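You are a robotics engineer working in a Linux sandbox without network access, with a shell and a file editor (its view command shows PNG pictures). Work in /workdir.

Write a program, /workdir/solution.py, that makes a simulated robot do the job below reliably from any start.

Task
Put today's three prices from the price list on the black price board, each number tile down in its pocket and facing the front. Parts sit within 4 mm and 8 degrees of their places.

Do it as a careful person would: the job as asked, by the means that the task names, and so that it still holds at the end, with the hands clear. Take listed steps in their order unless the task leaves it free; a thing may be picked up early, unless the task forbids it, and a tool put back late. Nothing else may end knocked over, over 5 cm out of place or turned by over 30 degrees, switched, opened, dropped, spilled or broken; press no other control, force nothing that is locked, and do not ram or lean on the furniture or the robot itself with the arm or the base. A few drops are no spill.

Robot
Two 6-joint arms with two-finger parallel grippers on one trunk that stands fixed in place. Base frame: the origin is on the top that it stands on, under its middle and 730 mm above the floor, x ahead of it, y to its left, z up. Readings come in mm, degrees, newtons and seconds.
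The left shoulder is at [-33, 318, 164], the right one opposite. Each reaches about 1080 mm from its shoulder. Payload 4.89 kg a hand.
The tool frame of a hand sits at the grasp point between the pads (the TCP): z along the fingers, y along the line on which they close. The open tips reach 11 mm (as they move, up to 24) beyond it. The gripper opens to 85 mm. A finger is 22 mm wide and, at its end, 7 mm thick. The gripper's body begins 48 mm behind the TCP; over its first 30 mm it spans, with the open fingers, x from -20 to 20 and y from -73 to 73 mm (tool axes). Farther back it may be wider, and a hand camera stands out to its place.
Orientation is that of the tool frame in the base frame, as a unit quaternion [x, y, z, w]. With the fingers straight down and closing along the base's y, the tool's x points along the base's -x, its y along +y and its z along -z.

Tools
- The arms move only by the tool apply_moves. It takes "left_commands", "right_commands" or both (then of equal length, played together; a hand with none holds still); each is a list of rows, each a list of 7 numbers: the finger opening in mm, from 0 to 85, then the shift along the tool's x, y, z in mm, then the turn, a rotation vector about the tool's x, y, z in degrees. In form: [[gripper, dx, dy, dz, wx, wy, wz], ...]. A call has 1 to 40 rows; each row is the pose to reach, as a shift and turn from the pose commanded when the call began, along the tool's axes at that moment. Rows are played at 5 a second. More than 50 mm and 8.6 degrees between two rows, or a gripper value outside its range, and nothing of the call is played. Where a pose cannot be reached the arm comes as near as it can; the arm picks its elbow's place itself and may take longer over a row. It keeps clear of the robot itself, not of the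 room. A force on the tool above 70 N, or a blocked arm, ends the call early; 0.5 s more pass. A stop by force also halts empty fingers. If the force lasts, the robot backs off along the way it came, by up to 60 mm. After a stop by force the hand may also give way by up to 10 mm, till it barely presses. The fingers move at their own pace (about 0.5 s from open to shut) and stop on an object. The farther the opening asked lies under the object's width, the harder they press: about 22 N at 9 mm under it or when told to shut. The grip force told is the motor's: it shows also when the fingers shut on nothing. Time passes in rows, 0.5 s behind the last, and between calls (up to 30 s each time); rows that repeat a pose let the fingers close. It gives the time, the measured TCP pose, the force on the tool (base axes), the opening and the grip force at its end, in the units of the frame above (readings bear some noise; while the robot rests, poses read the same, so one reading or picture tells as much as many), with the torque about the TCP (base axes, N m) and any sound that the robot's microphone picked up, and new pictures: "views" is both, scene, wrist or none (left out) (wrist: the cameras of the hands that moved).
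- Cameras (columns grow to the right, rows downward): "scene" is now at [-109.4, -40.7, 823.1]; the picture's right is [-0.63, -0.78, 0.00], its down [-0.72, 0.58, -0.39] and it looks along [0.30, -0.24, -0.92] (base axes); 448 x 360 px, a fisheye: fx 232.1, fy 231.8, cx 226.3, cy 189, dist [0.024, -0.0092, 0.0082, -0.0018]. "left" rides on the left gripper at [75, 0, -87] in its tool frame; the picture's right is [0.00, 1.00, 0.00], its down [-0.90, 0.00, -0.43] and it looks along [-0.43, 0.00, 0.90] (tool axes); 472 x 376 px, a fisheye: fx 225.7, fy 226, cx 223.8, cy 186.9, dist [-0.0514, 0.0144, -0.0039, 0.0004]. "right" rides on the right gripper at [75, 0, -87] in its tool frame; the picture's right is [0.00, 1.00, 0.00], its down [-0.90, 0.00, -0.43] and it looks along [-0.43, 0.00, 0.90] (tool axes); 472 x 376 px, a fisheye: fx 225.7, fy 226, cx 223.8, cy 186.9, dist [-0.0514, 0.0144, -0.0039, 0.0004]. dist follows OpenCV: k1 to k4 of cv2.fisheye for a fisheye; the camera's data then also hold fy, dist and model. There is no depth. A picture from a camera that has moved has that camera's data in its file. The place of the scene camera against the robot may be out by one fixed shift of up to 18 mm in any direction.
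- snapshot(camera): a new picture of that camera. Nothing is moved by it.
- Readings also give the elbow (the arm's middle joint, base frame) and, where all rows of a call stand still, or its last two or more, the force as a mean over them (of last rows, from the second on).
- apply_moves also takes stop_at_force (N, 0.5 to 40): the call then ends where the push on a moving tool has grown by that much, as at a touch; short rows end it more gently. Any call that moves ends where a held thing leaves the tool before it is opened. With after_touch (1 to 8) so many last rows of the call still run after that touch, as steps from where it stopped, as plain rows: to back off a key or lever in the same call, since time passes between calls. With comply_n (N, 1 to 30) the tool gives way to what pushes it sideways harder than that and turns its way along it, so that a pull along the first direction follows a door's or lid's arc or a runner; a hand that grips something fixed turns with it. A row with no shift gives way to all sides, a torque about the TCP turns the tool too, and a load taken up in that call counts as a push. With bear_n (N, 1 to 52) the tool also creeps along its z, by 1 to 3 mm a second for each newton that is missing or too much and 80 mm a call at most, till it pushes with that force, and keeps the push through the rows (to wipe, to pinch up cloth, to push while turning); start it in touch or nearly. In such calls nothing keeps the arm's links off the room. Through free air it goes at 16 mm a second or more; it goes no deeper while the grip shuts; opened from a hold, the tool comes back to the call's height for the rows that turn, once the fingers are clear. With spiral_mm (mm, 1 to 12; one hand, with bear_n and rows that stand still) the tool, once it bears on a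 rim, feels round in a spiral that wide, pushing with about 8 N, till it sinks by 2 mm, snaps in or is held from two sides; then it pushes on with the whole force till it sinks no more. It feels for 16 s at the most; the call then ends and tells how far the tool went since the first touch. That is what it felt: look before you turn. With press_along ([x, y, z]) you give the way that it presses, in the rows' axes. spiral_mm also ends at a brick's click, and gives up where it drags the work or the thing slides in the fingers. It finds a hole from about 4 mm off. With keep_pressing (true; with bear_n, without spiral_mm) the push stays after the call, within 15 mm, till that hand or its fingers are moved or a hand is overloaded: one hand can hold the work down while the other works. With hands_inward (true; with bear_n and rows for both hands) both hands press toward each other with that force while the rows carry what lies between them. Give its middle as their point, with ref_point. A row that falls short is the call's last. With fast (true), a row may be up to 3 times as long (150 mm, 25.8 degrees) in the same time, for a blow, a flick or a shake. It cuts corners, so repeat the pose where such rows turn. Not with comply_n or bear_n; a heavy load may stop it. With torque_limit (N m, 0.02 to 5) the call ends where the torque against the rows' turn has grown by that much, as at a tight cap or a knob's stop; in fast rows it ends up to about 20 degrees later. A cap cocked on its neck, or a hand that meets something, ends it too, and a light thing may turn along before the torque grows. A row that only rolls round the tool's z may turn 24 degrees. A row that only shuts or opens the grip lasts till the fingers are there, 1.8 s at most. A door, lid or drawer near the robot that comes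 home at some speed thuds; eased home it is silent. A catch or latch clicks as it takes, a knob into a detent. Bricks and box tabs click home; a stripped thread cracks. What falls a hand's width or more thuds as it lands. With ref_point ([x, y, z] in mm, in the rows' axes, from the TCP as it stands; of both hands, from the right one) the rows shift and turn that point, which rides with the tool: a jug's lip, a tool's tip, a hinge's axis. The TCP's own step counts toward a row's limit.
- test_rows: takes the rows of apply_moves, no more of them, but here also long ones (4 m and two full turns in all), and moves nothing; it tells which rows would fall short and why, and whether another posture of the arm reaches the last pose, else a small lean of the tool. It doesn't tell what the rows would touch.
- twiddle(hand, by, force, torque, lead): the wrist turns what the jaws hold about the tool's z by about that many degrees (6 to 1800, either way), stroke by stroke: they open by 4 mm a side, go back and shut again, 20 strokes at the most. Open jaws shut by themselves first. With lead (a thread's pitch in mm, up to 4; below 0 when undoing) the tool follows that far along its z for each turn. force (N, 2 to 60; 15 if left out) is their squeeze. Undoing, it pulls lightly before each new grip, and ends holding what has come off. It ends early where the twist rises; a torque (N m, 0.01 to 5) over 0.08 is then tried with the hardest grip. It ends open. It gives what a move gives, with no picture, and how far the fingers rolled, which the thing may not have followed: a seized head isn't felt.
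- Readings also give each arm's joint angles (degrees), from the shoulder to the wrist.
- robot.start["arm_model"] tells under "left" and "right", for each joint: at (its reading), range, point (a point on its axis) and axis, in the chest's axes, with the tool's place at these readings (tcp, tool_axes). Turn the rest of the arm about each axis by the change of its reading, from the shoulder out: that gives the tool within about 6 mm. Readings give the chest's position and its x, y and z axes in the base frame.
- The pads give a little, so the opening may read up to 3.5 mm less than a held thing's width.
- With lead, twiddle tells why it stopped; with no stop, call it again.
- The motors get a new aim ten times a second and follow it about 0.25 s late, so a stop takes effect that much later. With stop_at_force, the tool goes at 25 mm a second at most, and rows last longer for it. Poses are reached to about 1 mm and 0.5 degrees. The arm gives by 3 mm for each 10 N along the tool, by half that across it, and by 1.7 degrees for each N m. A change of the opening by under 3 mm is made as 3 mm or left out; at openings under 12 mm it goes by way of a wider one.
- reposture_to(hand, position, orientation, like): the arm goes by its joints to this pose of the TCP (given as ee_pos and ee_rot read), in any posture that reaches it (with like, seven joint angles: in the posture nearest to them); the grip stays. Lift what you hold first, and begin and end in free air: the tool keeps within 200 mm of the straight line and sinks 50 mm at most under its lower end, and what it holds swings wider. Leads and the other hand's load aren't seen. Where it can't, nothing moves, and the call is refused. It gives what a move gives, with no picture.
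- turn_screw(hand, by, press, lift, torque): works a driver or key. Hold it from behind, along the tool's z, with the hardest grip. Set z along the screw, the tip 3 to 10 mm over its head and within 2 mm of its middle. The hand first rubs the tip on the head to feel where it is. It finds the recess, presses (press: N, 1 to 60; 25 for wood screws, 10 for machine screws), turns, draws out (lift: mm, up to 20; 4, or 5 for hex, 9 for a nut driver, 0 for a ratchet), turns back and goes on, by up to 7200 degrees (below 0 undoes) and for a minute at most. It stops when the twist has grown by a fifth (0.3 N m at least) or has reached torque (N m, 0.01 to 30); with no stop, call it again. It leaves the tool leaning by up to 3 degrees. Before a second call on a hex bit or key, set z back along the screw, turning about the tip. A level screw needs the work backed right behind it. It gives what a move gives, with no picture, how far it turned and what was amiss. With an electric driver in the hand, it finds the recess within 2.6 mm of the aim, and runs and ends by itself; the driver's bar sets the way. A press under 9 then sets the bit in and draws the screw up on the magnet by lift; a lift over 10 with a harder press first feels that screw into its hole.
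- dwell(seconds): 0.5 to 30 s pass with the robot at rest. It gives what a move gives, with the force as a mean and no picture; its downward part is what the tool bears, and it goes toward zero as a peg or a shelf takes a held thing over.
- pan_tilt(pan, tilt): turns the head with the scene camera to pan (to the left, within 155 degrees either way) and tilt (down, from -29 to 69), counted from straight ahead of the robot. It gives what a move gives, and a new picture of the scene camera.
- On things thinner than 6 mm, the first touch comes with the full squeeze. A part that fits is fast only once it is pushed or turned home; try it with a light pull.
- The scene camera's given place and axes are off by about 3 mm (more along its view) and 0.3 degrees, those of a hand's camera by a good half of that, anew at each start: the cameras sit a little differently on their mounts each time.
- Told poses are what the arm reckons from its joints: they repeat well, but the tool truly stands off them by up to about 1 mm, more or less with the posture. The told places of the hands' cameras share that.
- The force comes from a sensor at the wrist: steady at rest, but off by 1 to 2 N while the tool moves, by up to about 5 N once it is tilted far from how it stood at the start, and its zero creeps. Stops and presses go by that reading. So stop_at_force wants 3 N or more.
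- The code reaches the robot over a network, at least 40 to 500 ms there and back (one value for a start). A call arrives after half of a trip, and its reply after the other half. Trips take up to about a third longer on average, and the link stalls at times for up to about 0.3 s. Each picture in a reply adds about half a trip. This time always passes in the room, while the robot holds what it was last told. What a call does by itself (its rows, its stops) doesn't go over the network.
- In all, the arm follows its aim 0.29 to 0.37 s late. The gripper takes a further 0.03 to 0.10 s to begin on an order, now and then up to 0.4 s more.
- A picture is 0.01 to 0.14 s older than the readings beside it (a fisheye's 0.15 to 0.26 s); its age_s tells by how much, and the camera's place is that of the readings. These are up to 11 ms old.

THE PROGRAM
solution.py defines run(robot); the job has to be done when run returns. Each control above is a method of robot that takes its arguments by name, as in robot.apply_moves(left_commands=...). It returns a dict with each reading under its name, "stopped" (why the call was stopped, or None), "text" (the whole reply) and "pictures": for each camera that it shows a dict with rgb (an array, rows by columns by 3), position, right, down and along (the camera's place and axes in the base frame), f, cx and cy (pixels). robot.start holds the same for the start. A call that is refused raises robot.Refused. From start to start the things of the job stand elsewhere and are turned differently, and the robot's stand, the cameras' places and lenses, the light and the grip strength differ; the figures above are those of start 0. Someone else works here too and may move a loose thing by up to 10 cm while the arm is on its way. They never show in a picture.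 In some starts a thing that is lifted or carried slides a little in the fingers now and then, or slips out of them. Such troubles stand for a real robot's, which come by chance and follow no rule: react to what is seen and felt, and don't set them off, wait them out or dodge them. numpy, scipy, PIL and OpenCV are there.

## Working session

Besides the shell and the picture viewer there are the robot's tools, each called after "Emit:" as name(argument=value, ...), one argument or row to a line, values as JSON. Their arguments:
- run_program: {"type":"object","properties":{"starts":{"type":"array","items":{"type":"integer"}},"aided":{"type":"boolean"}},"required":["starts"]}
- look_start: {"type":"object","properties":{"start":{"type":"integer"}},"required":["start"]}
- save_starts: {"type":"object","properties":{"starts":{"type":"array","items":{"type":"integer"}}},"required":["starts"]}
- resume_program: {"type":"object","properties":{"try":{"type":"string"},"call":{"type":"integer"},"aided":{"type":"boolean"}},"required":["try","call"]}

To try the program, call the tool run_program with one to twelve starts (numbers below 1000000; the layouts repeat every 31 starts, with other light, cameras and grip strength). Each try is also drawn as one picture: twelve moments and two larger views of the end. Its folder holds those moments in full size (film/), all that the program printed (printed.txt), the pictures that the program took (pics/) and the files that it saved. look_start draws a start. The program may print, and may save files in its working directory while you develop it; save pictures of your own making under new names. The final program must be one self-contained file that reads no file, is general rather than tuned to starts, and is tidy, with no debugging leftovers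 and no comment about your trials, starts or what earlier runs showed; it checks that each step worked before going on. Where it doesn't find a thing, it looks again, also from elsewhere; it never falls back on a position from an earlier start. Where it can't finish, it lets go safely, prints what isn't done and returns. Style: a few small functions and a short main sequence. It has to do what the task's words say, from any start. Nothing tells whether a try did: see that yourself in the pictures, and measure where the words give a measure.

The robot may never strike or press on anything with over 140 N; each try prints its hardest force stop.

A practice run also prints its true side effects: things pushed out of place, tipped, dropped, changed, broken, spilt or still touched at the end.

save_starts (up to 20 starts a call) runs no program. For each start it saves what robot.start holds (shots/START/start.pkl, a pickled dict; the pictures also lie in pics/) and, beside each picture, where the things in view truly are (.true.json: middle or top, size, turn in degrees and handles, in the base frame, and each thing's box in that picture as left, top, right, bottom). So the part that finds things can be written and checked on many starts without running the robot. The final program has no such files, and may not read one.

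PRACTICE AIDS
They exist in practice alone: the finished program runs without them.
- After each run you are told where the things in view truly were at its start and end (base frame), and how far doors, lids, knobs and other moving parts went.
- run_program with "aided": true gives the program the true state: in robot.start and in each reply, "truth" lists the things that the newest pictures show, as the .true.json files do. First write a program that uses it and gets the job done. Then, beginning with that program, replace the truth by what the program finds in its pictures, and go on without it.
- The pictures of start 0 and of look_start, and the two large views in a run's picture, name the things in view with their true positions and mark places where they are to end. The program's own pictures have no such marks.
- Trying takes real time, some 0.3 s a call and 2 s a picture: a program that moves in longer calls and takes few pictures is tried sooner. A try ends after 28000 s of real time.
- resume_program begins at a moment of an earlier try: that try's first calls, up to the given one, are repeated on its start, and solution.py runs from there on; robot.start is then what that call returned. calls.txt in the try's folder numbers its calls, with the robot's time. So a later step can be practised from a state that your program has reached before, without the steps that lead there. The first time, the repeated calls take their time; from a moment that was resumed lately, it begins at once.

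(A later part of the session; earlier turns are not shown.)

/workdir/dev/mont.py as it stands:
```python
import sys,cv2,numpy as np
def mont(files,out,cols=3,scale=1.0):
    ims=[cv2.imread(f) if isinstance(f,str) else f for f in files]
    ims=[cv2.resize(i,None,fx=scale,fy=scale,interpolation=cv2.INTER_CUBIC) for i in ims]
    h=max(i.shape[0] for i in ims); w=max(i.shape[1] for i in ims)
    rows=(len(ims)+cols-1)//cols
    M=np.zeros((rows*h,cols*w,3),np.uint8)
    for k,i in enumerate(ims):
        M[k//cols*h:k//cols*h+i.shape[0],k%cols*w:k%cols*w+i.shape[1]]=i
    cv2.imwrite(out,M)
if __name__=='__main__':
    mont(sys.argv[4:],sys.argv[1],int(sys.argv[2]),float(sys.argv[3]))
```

```bash
cd /workdir; python3 dev/mont.py view/a.png 5 0.9 $(for i in $(seq 12 30); do echo shots/$i/pics/000_scene.png; done)
cat > dev/truth.py <<'E'
import json,glob,pickle,numpy as np
def things(s):
    th={}
    for f in glob.glob(f'/workdir/shots/{s}/pics/*.true.json'):
        for t in json.load(open(f))['things']:
            th[(t['name'],tuple(t['centre']))]=t
    return list(th.values())
def start(s): return pickle.load(open(f'/workdir/shots/{s}/start.pkl','rb'))
E
python3 - <<'E'
import sys; sys.path.insert(0,'dev')
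from truth import *
names=set()
for s in range(31):
    th=things(s); st=start(s)
    names|={t['name'] for t in th}
    g=lambda n:[t for t in th if n in t['name']]
    two,sev,pl=g('two')[0],g('seven')[0],g('price list')[0]
    dl=[np.hypot(t['centre'][0]-60,t['centre'][1]-420) for t in th if 'number' in t['name'] and t['centre'][1]>-150]
    dr=[np.hypot(t['centre'][0]-60,t['centre'][1]+420) for t in th if 'number' in t['name'] and t['centre'][1]<-150]
    print(s,'L',two['centre'][:2],two['yaw'],'R',sev['centre'][:2],sev['yaw'],'list',pl['centre'][:2],pl['yaw'],'minL %d minR %d'%(min(dl),min(dr)),len(g('number')),[int(x) for x in st['left_ee_pos']],[int(x) for x in st['right_ee_pos']],st['arm_model']['left']['point'][0],st['chest position'], st['head pan, tilt'])
print(names)
E
```

```text
0 L [178.0, 144.0] -93.0 R [237.0, -412.0] -70.0 list [578.0, -98.0] -98.0 minL 260 minR 114 12 [384, -59, 324] [175, -796, 400] [60.0, 420.0, 0.0] [0.0, 0.1, 164.0] [-38.9, 67.2]
1 L [382.0, 136.0] -100.0 R [326.0, -370.0] -90.0 list [586.0, -209.0] -98.0 minL 382 minR 231 14 [466, 88, 356] [514, -420, 307] [60.0, 420.0, 0.0] [0.2, 0.0, 163.9] [13.7, 61.1]
2 L [269.0, 45.0] -128.0 R [312.0, -521.0] -120.0 list [593.0, -277.0] -94.0 minL 379 minR 229 12 [554, -81, 312] [207, -917, 355] [60.0, 420.0, 0.0] [-0.2, 0.1, 164.0] [-14.1, 68.8]
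3 L [310.0, 88.0] -93.0 R [273.0, -464.0] -96.0 list [532.0, -301.0] -77.0 minL 346 minR 163 13 [388, -15, 357] [206, -924, 358] [60.0, 420.0, 0.0] [0.1, 0.1, 163.9] [-30.2, 58.5]
4 L [270.0, 136.0] -72.0 R [254.0, -365.0] -83.0 list [464.0, -193.0] -88.0 minL 311 minR 163 14 [388, -3, 378] [438, -428, 393] [60.0, 420.0, 0.0] [0.0, -0.0, 163.9] [15.6, 55.4]
5 L [339.0, 76.0] -82.0 R [322.0, -490.0] -81.0 list [553.0, -139.0] -95.0 minL 377 minR 203 13 [388, -7, 365] [207, -912, 335] [60.0, 420.0, 0.0] [-0.0, -0.1, 163.8] [-8.4, 38.0]
6 L [286.0, 67.0] -53.0 R [273.0, -457.0] -88.0 list [564.0, -182.0] -84.0 minL 373 minR 157 13 [384, -52, 340] [206, -920, 318] [60.0, 420.0, 0.0] [0.2, 0.1, 163.9] [5.3, 48.5]
7 L [372.0, 122.0] -91.0 R [311.0, -425.0] -73.0 list [578.0, -209.0] -82.0 minL 360 minR 186 13 [474, -26, 403] [274, -901, 306] [60.0, 420.0, 0.0] [0.1, 0.1, 163.9] [-10.4, 41.4]
8 L [195.0, 169.0] -111.0 R [266.0, -378.0] -111.0 list [485.0, -154.0] -87.0 minL 245 minR 189 13 [561, -5, 349] [542, -456, 315] [60.0, 420.0, 0.0] [0.1, 0.2, 163.8] [11.3, 68.8]
9 L [363.0, 163.0] -95.0 R [350.0, -399.0] -79.0 list [582.0, -47.0] -90.0 minL 326 minR 233 14 [552, 95, 299] [560, -491, 355] [60.0, 420.0, 0.0] [0.1, 0.0, 164.0] [4.2, 68.8]
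10 L [227.0, 73.0] -98.0 R [253.0, -520.0] -79.0 list [503.0, -123.0] -88.0 minL 317 minR 146 13 [385, -57, 366] [207, -915, 365] [60.0, 420.0, 0.0] [0.0, -0.0, 164.2] [-28.8, 51.4]
11 L [85.0, 218.0] -99.0 R [236.0, -364.0] -64.0 list [383.0, 2.0] -79.0 minL 160 minR 128 12 [474, 5, 326] [450, -388, 365] [60.0, 420.0, 0.0] [0.1, -0.1, 164.1] [-5.8, 68.8]
12 L [304.0, 51.0] -123.0 R [384.0, -522.0] -84.0 list [579.0, -174.0] -94.0 minL 374 minR 271 13 [381, -73, 398] [175, -815, 393] [60.0, 420.0, 0.0] [-0.0, -0.0, 164.2] [-48.3, 68.8]
13 L [312.0, 75.0] -112.0 R [294.0, -431.0] -118.0 list [547.0, -116.0] -93.0 minL 357 minR 213 13 [474, -27, 397] [207, -918, 401] [60.0, 420.0, 0.0] [-0.1, -0.1, 164.0] [-36.3, 64.6]
14 L [325.0, 138.0] -90.0 R [287.0, -396.0] -68.0 list [538.0, -88.0] -92.0 minL 317 minR 166 14 [558, 58, 324] [561, -527, 345] [60.0, 420.0, 0.0] [-0.2, -0.0, 164.1] [-2.2, 43.3]
15 L [393.0, 170.0] -98.0 R [240.0, -382.0] -121.0 list [527.0, -200.0] -86.0 minL 346 minR 157 14 [388, 2, 375] [551, -395, 363] [60.0, 420.0, 0.0] [-0.1, 0.1, 164.1] [-4.4, 48.3]
16 L [355.0, 164.0] -79.0 R [334.0, -391.0] -105.0 list [569.0, -54.0] -86.0 minL 356 minR 247 14 [557, 59, 376] [562, -468, 313] [60.0, 420.0, 0.0] [0.0, -0.1, 164.1] [-8.9, 36.6]
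17 L [278.0, 73.0] -56.0 R [279.0, -506.0] -99.0 list [615.0, -252.0] -89.0 minL 365 minR 174 13 [387, -24, 360] [206, -924, 338] [60.0, 420.0, 0.0] [0.0, -0.1, 164.1] [-17.1, 50.9]
18 L [327.0, 108.0] -119.0 R [371.0, -465.0] -103.0 list [601.0, -276.0] -87.0 minL 359 minR 268 12 [471, -55, 387] [160, -784, 303] [60.0, 420.0, 0.0] [-0.1, -0.1, 164.1] [5.7, 64.9]
19 L [109.0, 211.0] -123.0 R [236.0, -324.0] -79.0 list [388.0, 6.0] -76.0 minL 186 minR 172 12 [473, 33, 324] [446, -339, 376] [60.0, 420.0, 0.0] [-0.0, -0.0, 164.0] [18.7, 68.8]
20 L [351.0, 22.0] -78.0 R [241.0, -529.0] -101.0 list [497.0, -331.0] -103.0 minL 431 minR 146 14 [474, -19, 298] [208, -915, 302] [60.0, 420.0, 0.0] [-0.1, 0.2, 164.2] [-50.3, 50.8]
21 L [371.0, 166.0] -81.0 R [276.0, -411.0] -118.0 list [605.0, -155.0] -92.0 minL 331 minR 197 13 [561, -20, 319] [282, -888, 357] [60.0, 420.0, 0.0] [0.1, -0.0, 164.0] [11.5, 38.8]
22 L [262.0, 69.0] -93.0 R [292.0, -492.0] -60.0 list [576.0, -217.0] -98.0 minL 337 minR 172 13 [385, -47, 375] [206, -926, 325] [60.0, 420.0, 0.0] [-0.1, -0.1, 163.9] [-42.5, 65.4]
23 L [228.0, 112.0] -87.0 R [273.0, -453.0] -107.0 list [557.0, -117.0] -79.0 minL 287 minR 175 13 [385, -50, 301] [207, -919, 382] [60.0, 420.0, 0.0] [-0.0, 0.0, 164.1] [13.4, 68.8]
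24 L [254.0, 17.0] -62.0 R [305.0, -570.0] -88.0 list [524.0, -208.0] -93.0 minL 402 minR 216 12 [560, -16, 333] [207, -917, 341] [60.0, 420.0, 0.0] [-0.0, -0.1, 164.1] [-15.5, 56.5]
25 L [239.0, 69.0] -113.0 R [330.0, -516.0] -83.0 list [500.0, -121.0] -92.0 minL 353 minR 218 12 [468, -76, 389] [207, -914, 382] [60.0, 420.0, 0.0] [-0.0, 0.0, 163.9] [-3.8, 42.4]
26 L [208.0, 67.0] -99.0 R [361.0, -433.0] -100.0 list [489.0, -51.0] -86.0 minL 316 minR 257 14 [472, -46, 303] [279, -759, 322] [60.0, 420.0, 0.0] [-0.1, 0.1, 164.1] [-37.1, 62.0]
27 L [151.0, 170.0] -109.0 R [287.0, -299.0] -94.0 list [545.0, 25.0] -107.0 minL 232 minR 236 12 [548, 119, 348] [564, -325, 310] [60.0, 420.0, 0.0] [-0.1, -0.1, 164.2] [26.4, 51.7]
28 L [164.0, 123.0] -120.0 R [276.0, -410.0] -115.0 list [581.0, -131.0] -94.0 minL 274 minR 199 11 [468, -74, 402] [138, -786, 366] [60.0, 420.0, 0.0] [-0.0, -0.1, 163.9] [-36.4, 48.9]
29 L [190.0, 45.0] -117.0 R [227.0, -507.0] -87.0 list [510.0, -152.0] -94.0 minL 326 minR 118 13 [386, -36, 369] [208, -914, 330] [60.0, 420.0, 0.0] [-0.1, -0.2, 163.9] [-22.3, 50.4]
30 L [308.0, 62.0] -59.0 R [271.0, -481.0] -61.0 list [531.0, -183.0] -88.0 minL 389 minR 148 13 [560, -6, 301] [207, -914, 327] [60.0, 420.0, 0.0] [0.2, 0.1, 163.9] [-17.2, 41.7]
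{'tile holder', 'number zero tile', 'number eight tile', 'number six tile', 'price list', 'number four tile', 'number two tile', 'number one tile', 'number five tile', 'number nine tile', 'number three tile', 'number seven tile'}
```

View /workdir/view/a.png

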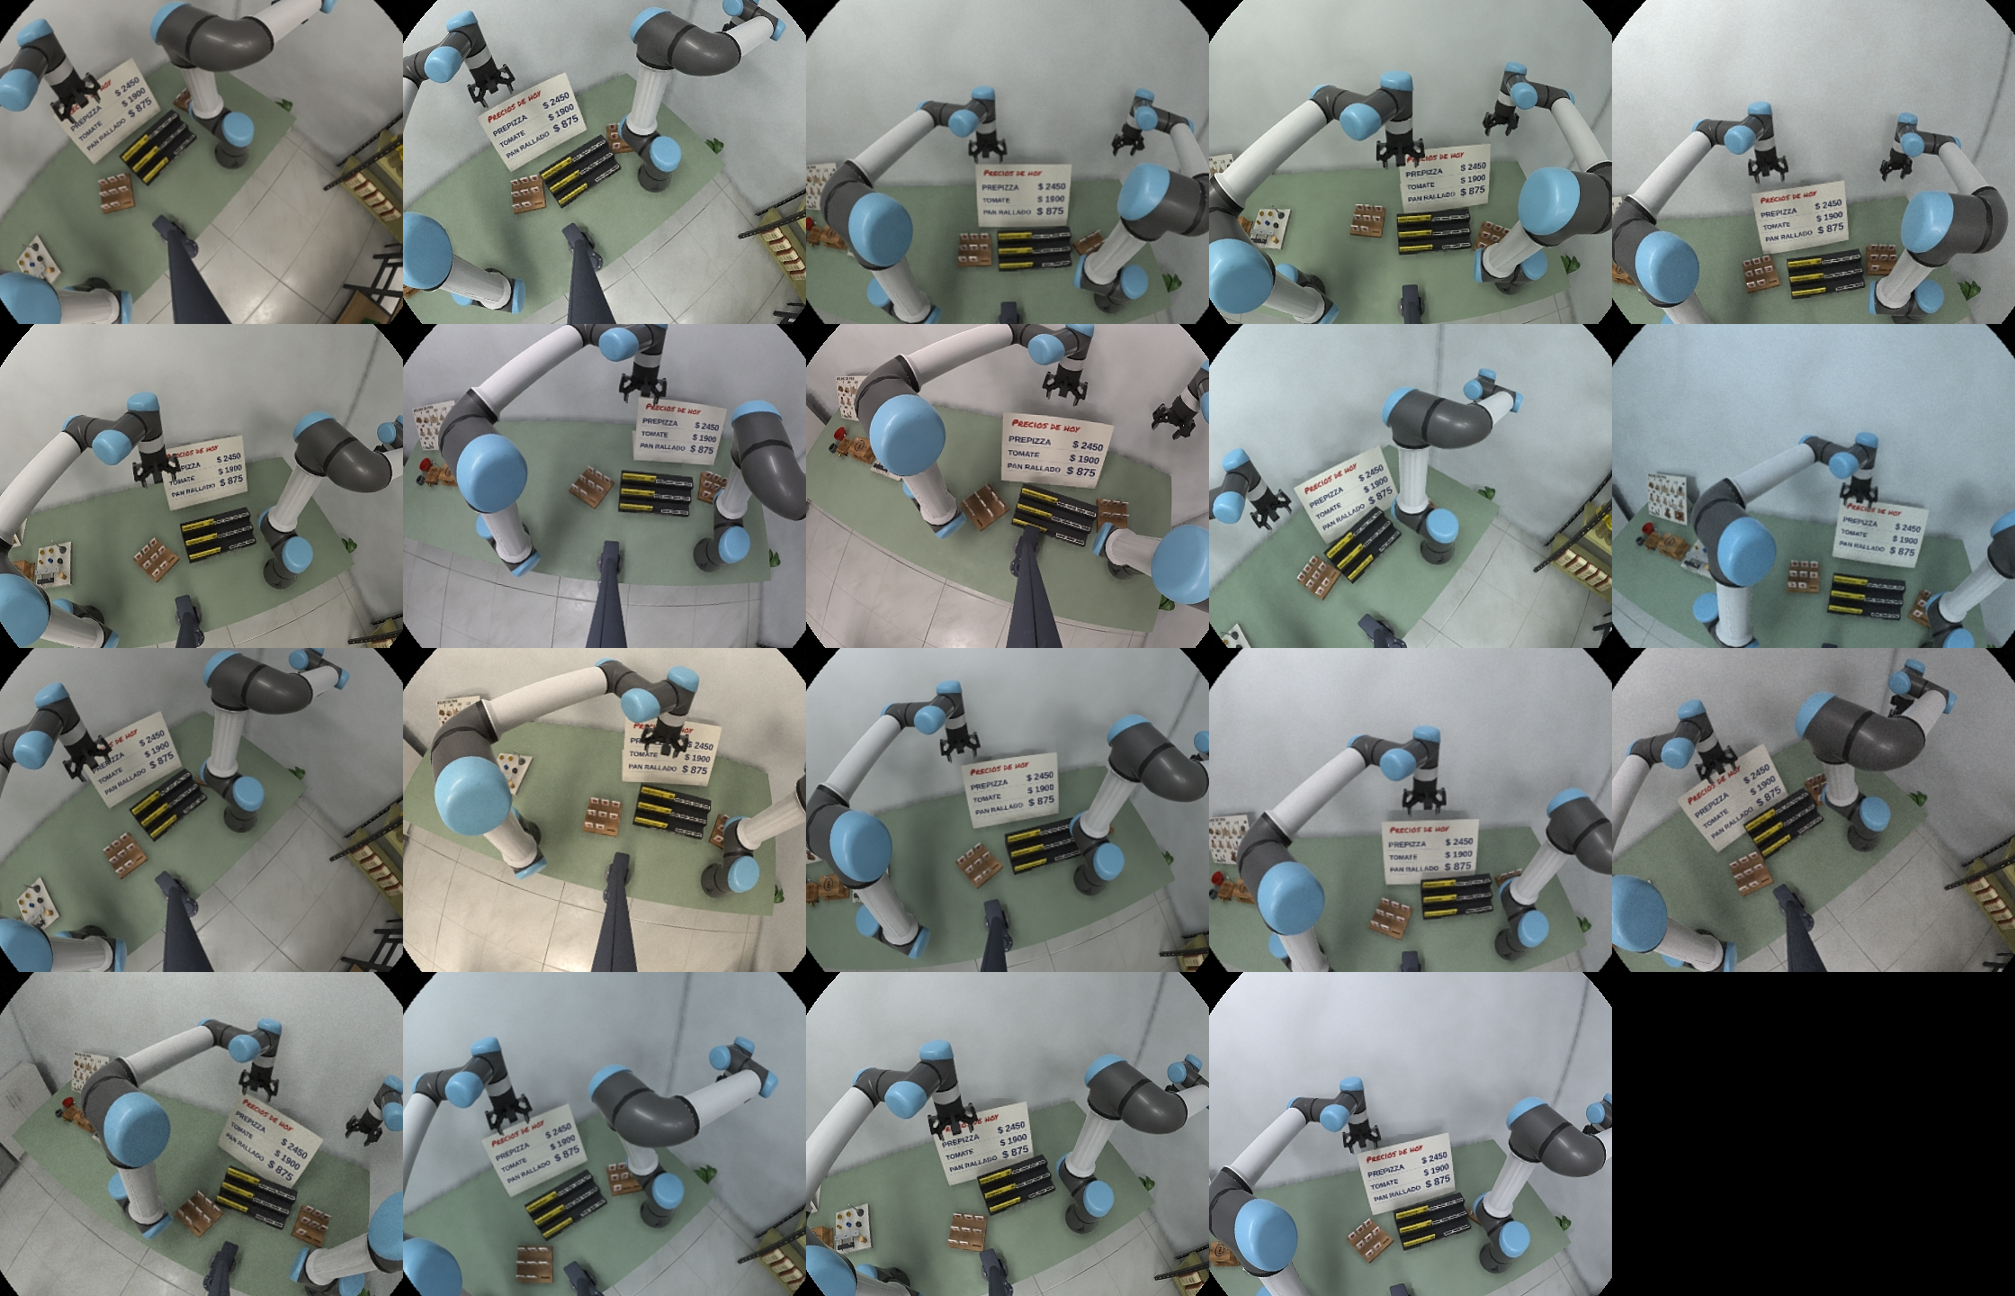

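```bash
cd /workdir; cat > dev/base.py <<'E'
import numpy as np, pickle, cv2
from scipy.spatial.transform import Rotation as Rot
DOWN=np.diag([-1.,1.,-1.])
def Rz(d): return Rot.from_euler('z',d,degrees=True).as_matrix()
def Ry(d): return Rot.from_euler('y',d,degrees=True).as_matrix()
def Rx(d): return Rot.from_euler('x',d,degrees=True).as_matrix()
class B:
    def __init__(s,robot):
        s.r=robot; s.last=robot.start; s.grip={'left':85.,'right':85.}; s.log=[]
    def pose(s,h):
        return np.array(s.last[h+'_ee_pos']),Rot.from_quat(s.last[h+'_ee_rot']).as_matrix()
    def rows(s,h,p,R,g=None,step=45,ang=8,n=None):
        p0,R0=s.pose(h)
        if g is not None: s.grip[h]=g
        d=R0.T@(np.array(p,float)-p0); w=Rot.from_matrix(R0.T@R).as_rotvec(degrees=True)
        n=n or int(max(1,np.ceil(np.linalg.norm(d)/step),np.ceil(np.linalg.norm(w)/ang)))
        return [[s.grip[h],*map(float,d*k/n),*map(float,w*k/n)] for k in range(1,n+1)]
    def go(s,h,p,R,g=None,hold=2,step=45,ang=8,**kw):
        rows=s.rows(h,p,R,g,step,ang); rows+= [rows[-1]]*hold
        s.last=s.r.apply_moves(**{h+'_commands':rows},**kw)
        q,Q=s.pose(h)
        print('go',h,np.round(p,1),'err',np.round(q-p,1),np.round(Rot.from_matrix(Q@R.T).as_rotvec(degrees=True),2),'stop',s.last['stopped'],'F',s.last[h+'_wrist_force'],'open',s.last[h+'_opening'],s.last[h+'_grasp_force'],'j',s.last[h+'_joint angles'],'t',s.last['t'])
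        return s.last
    def snap(s,c,tag=''):
        r=s.r.snapshot(camera=c); s.log.append((tag,c,r)); return r['pictures'][c]
    def save(s):
        pickle.dump(s.log,open('log.pkl','wb'))
E
cat dev/base.py > solution.py; cat >> solution.py <<'E'
def run(robot):
    b=B(robot)
    print([k for k in dir(robot) if not k.startswith('_')])
    L='left'
    b.go(L,(300,-170,300),DOWN); r=b.snap(L); print(b.log[-1][2]['text']); print(b.log[-1][2].keys())
    b.go(L,(300,-170,200),DOWN); b.snap(L)
    b.go(L,(270,-170,190),Ry(-25)@DOWN); b.snap(L)
    b.go(L,(250,-100,150),Ry(-35)@DOWN); b.snap(L)
    b.go(L,(330,-120,250),Ry(-30)@DOWN); b.snap(L)
    b.go(L,(330,-190,220),Rz(-90)@DOWN); b.snap(L)
    b.go(L,(330,-190,180),Rz(-90)@DOWN,g=15); b.snap(L)
    b.go(L,(180,144,180),Rz(-90)@DOWN); b.snap(L)
    b.go(L,(178,144,80),Rz(-93)@DOWN); b.snap(L)
    b.go(L,(180,144,150),DOWN,g=85); b.snap(L)
    b.go(L,(150,144,100),Ry(-10)@DOWN); b.snap(L)
    b.go(L,(200,144,150),Ry(-10)@DOWN); 
    print(robot.test_rows(left_commands=b.rows(L,(250,-700,100),DOWN,n=1)))
    print(robot.test_rows(left_commands=b.rows(L,(200,-390,60),Rz(-90)@DOWN,n=1)))
    print(robot.test_rows(right_commands=b.rows('right',(252,-454,50),Rz(-90)@DOWN,n=1)))
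    b.save()
E
```

```text
(no output)
```

Emit:
run_program(
  starts=[0],
  aided=true,
)

```text
start 0: the program ran to its end; ended at 30 s after 26 calls; force stops 0; side effects: none; picture: runs/004_start0/film.png
truly, at the start (base frame, mm): number two tile middle [178.0, 144.0, 32.0], turned -93.0 degrees; number four tile middle [123.0, 147.0, 32.0], turned -93.0 degrees; number five tile middle [273.0, -351.0, 32.0], turned -70.0 degrees; number zero tile middle [235.0, 187.0, 32.0], turned -93.0 degrees; number one tile middle [180.0, 189.0, 32.0], turned -93.0 degrees; number nine tile middle [170.0, -389.0, 32.0], turned -70.0 degrees; number zero tile middle [233.0, 142.0, 32.0], turned -93.0 degrees; number zero tile middle [231.0, 97.0, 32.0], turned -93.0 degrees; number eight tile middle [252.0, -454.0, 32.0], turned -70.0 degrees; number seven tile middle [237.0, -412.0, 32.0], turned -70.0 degrees; number five tile middle [288.0, -393.0, 32.0], turned -70.0 degrees; price list middle [578.0, -98.0, 133.0], turned -98.0 degrees; number three tile middle [176.0, 99.0, 32.0], turned -93.0 degrees; tile holder middle [178.0, 144.0, 9.0], turned -93.0 degrees
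truly, at the end (base frame, mm): number two tile middle [178.0, 144.0, 32.0], turned -93.0 degrees; number four tile middle [123.0, 147.0, 32.0], turned -93.0 degrees; number five tile middle [273.0, -351.0, 32.0], turned -70.0 degrees; number zero tile middle [235.0, 187.0, 32.0], turned -93.0 degrees; number one tile middle [180.0, 189.0, 32.0], turned -93.0 degrees; number nine tile middle [170.0, -389.0, 32.0], turned -70.0 degrees; number zero tile middle [233.0, 142.0, 32.0], turned -93.0 degrees; number zero tile middle [231.0, 97.0, 32.0], turned -93.0 degrees; number eight tile middle [252.0, -454.0, 32.0], turned -70.0 degrees; number seven tile middle [237.0, -412.0, 32.0], turned -70.0 degrees; number five tile middle [288.0, -393.0, 32.0], turned -70.0 degrees; number three tile middle [176.0, 99.0, 32.0], turned -93.0 degrees; tile holder middle [178.0, 144.0, 9.0], turned -93.0 degrees; number three tile middle [125.0, 192.0, 32.0], turned -93.0 degrees; price list middle [578.0, -98.0, 133.0], turned -98.0 degrees
s the last pose from here; it does with the tool turned by [0.0, 15.0, 0.0] degrees about the base axes)", 'right hand would fall short': "row 1 (row 1: the arm would meet the robot's body; short by 113.0 mm and 20.0 degrees; no clear posture reaches the last pose from here; it does with the tool turned by [0.0, 15.0, 0.0] degrees about the base axes)", 'truth': [{'name': 'number two tile', 'centre': [178.0, 144.0, 32.0], 'size': [32.0, 5.0, 50.0], 'yaw': -93.0, 'tilt': 0, 'foot_top_z': [7.0, 57.0]}, {'name': 'number four tile', 'centre': [123.0, 147.0, 32.0], 'size': [32.0, 5.0, 50.0], 'yaw': -93.0, 'tilt': 0, 'foot_top_z': [7.0, 57.0]}, {'name': 'number five tile', 'centre': [273.0, -351.0, 32.0], 'size': [32.0, 5.0, 50.0], 'yaw': -70.0, 'tilt':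 0, 'foot_top_z': [7.0, 57.0]}, {'name': 'number zero tile', 'centre': [235.0, 187.0, 32.0], 'size': [32.0, 5.0, 50.0], 'yaw': -93.0, 'tilt': 0, 'foot_top_z': [7.0, 57.0]}, {'name': 'number one tile', 'centre': [180.0, 189.0, 32.0], 'size': [32.0, 5.0, 50.0], 'yaw': -93.0, 'tilt': 0, 'foot_top_z': [7.0, 57.0]}, {'name': 'number nine tile', 'centre': [170.0, -389.0, 32.0], 'size': [32.0, 5.0, 50.0], 'yaw': -70.0, 'tilt': 0, 'foot_top_z': [7.0, 57.0]}, {'name': 'number zero tile', 'centre': [233.0, 142.0, 32.0], 'size': [32.0, 5.0, 50.0], 'yaw': -93.0, 'tilt': 0, 'foot_top_z': [7.0, 57.0]}, {'name': 'number zero tile', 'centre': [231.0, 97.0, 32.0], 'size': [32.0, 5.0, 50.0], 'yaw': -93.0, 'tilt': 0, 'foot_top_z': [7.0, 57.0]}, {'name': 'number eight tile', 'centre': [252.0, -454.0, 32.0], 'size': [32.0, 5.0, 50.0], 'yaw': -70.0, 'tilt': 0, 'foot_top_z': [7.0, 57.0]}, {'name': 'number seven tile', 'centre': [237.0, -412.0, 32.0], 'size': [32.0, 5.0, 50.0], 'yaw': -70.0, 'tilt': 0, 'foot_top_z': [7.0, 57.0]}, {'name': 'number five tile', 'centre': [288.0, -393.0, 32.0], 'size': [32.0, 5.0, 50.0], 'yaw': -70.0, 'tilt': 0, 'foot_top_z': [7.0, 57.0]}, {'name': 'number three tile', 'centre': [176.0, 99.0, 32.0], 'size': [32.0, 5.0, 50.0], 'yaw': -93.0, 'tilt': 0, 'foot_top_z': [7.0, 57.0]}, {'name': 'tile holder', 'centre': [178.0, 144.0, 9.0], 'size': [144.0, 150.0, 18.0], 'yaw': -93.0, 'tilt': 0, 'foot_top_z': [0.0, 18.0]}, {'name': 'number three tile', 'centre': [125.0, 192.0, 32.0], 'size': [32.0, 5.0, 50.0], 'yaw': -93.0, 'tilt': 0, 'foot_top_z': [7.0, 57.0]}, {'name': 'price list', 'centre': [578.0, -98.0, 133.0], 'size': [420.0, 193.0, 265.0], 'yaw': -98.0, 'tilt': 0, 'foot_top_z': [0.0, 265.0]}], 'pictures': {}}
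```

```bash
cd /workdir; ls -R runs/004_start0 | head -70; cut -c1-700 runs/004_start0/printed.txt; python3 dev/mont.py view/a.png 3 1.4 $(ls runs/004_start0/pics/*_left.png | tail -11 | head -6);  python3 dev/mont.py view/b.png 3 1.4 $(ls runs/004_start0/pics/*_left.png | tail -5)
```

```text
runs/004_start0:
calls.txt
film
film.png
log.pkl
pics
printed.txt
solution.py

runs/004_start0/film:
00_0s.png
01_0s.png
02_6s.png
03_6s.png
04_14s.png
05_14s.png
06_19s.png
07_19s.png
08_25s.png
09_25s.png
10_30s.png
11_30s.png

runs/004_start0/pics:
000_left.json
000_left.png
000_right.json
000_right.png
000_scene.json
000_scene.png
002_left.json
002_left.png
004_left.json
004_left.png
007_left.json
007_left.png
009_left.json
009_left.png
011_left.json
011_left.png
014_left.json
014_left.png
016_left.json
016_left.png
018_left.json
018_left.png
021_left.json
021_left.png
024_left.json
024_left.png
026_left.json
026_left.png
['Refused', 'start']
go left [ 300 -170  300] err [-0.3 -0.4 -0.3] [0.11 0.   0.  ] stop None F [0.3, 0.6, -0.1] open 85.3 0.1 j [55.8, 18.1, 0.0, 75.7, 93.7, 90.1, 55.8] t 1.9
taken
dict_keys(['stopped', 'text', 'taken', 'truth', 'pictures'])
go left [ 300 -170  200] err [0.9 0.1 0.5] [0.11 0.   0.  ] stop None F [0.3, 0.4, -0.3] open 85.3 0.3 j [55.7, 20.6, 0.0, 87.1, 107.7, 90.1, 55.7] t 4.0
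go left [ 270 -170  190] err [-1.1  0.3 -0.1] [-0.34 -0.07 -0.07] stop None F [-0.7, 0.9, 0.0] open 85.3 0.1 j [66.8, 18.4, 0.0, 98.4, 127.7, 112.8, 64.6] t 6.3
go left [ 250 -100  150] err [0.7 0.1 0.6] [ 0.04 -0.17  0.25] stop None F [-0.7, -0.1, -0.3] open 85.3 0.0 j [69.5, 14.6, 0.0, 115.1, 143.3, 122.7, 65.7] t 8.2
go left [ 330 -120  250] err [ 0.2 -0.6 -0.8] [ 0.03  0.34 -0.11] stop None F [-0.4, 0.9, -0.3] open 85.3 0.1 j [60.6, 11.6, 0.0, 100.6, 128.0, 115.5, 56.9] t 10.3
go left [ 330 -190  220] err [ 0.3 -0.2  0.1] [-0.08  0.24 -0.32] stop None F [0.3, 0.8, -0.6] open 85.3 0.1 j [54.4, 23.9, 0.0, 79.4, 103.3, 89.8, -35.8] t 14.2
go left [ 330 -190  180] err [0.1 0.  0.1] [ 0.08 -0.41  0.16] stop None F [-0.2, 0.4, -0.3] open 14.8 0.1 j [54.7, 25.3, 0.0, 83.4, 109.0, 90.4, -35.2] t 15.9
go left [180 144 180] err [-0.8  0.2 -0.2] [-0.08 -0.08  0.16] stop None F [0.2, 0.6, 0.0] open 15.1 0.1 j [40.1, -29.1, 0.0, 136.0, 107.0, 90.0, -49.8] t 19.1
go left [178 144  80] err [-0.1  0.1  0.2] [0.08 0.08 0.08] stop None F [0.1, 0.2, 0.0] open 14.8 0.0 j [40.4, -19.0, 0.0, 147.4, 128.3, 90.0, -52.5] t 21.2
go left [180 144 150] err [ 0.1 -0.5  0.2] [ 0.    0.   -0.11] stop None F [0.3, 0.1, -1.1] open 84.8 0.2 j [40.2, -26.8, 0.0, 139.5, 112.7, 90.1, 40.1] t 25.1
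go left [150 144 100] err [0.2 0.5 0.4] [ 0.01  0.13 -0.11] stop None F [0.1, 0.7, -0.5] open 84.8 0.0 j [51.3, -24.6, 0.0, 149.1, 130.8, 97.6, 50.8] t 27.0
go left [200 144 150] err [-0.5  0.3 -0.9] [ 0.01  0.13 -0.11] stop None F [-0.4, -0.1, -1.2] open 84.8 0.1 j [43.1, -27.1, 0.0, 142.3, 122.4, 96.6, 42.5] t 28.9
{'stopped': None, 'text': 'left hand would fall short: row 1 (row 1: the arm would meet the other arm; short by 445.0 mm and 6.0 degrees; no clear posture reaches the last pose from here)', 'left hand would fall short': 'row 1 (row 1: the arm would meet the other arm; short by 445.0 mm and 6.0 degrees; no clear posture reaches the last pose from here)', 'truth': [{'name': 'number two tile', 'centre': [178.0, 144.0, 32.0], 'size': [32.0, 5.0, 50.0], 'yaw': -93.0, 'tilt': 0, 'foot_top_z': [7.0, 57.0]}, {'name': 'number four tile', 'centre': [123.0, 147.0, 32.0], 'size': [32.0, 5.0, 50.0], 'yaw': -93.0, 'tilt': 0, 'foot_top_z': [7.0, 57.0]}, {'name': 'number five tile', 'centre': [273.0, -351.0
{'stopped': None, 'text': 'left hand would fall short: row 1 (row 1: the arm would meet the other arm; short by 119.0 mm and 19.0 degrees; no clear posture reaches the last pose from here)', 'left hand would fall short': 'row 1 (row 1: the arm would meet the other arm; short by 119.0 mm and 19.0 degrees; no clear posture reaches the last pose from here)', 'truth': [{'name': 'number two tile', 'centre': [178.0, 144.0, 32.0], 'size': [32.0, 5.0, 50.0], 'yaw': -93.0, 'tilt': 0, 'foot_top_z': [7.0, 57.0]}, {'name': 'number four tile', 'centre': [123.0, 147.0, 32.0], 'size': [32.0, 5.0, 50.0], 'yaw': -93.0, 'tilt': 0, 'foot_top_z': [7.0, 57.0]}, {'name': 'number five tile', 'centre': [273.0, -351
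{'stopped': None, 'text': "right hand would fall short: row 1 (row 1: the arm would meet the robot's body; short by 113.0 mm and 20.0 degrees; no clear posture reaches the last pose from here; it does with the tool turned by [0.0, 15.0, 0.0] degrees about the base axes)", 'right hand would fall short': "row 1 (row 1: the arm would meet the robot's body; short by 113.0 mm and 20.0 degrees; no clear posture reaches the last pose from here; it does with the tool turned by [0.0, 15.0, 0.0] degrees about the base axes)", 'truth': [{'name': 'number two tile', 'centre': [178.0, 144.0, 32.0], 'size': [32.0, 5.0, 50.0], 'yaw': -93.0, 'tilt': 0, 'foot_top_z': [7.0, 57.0]}, {'name': 'number four tile',
```

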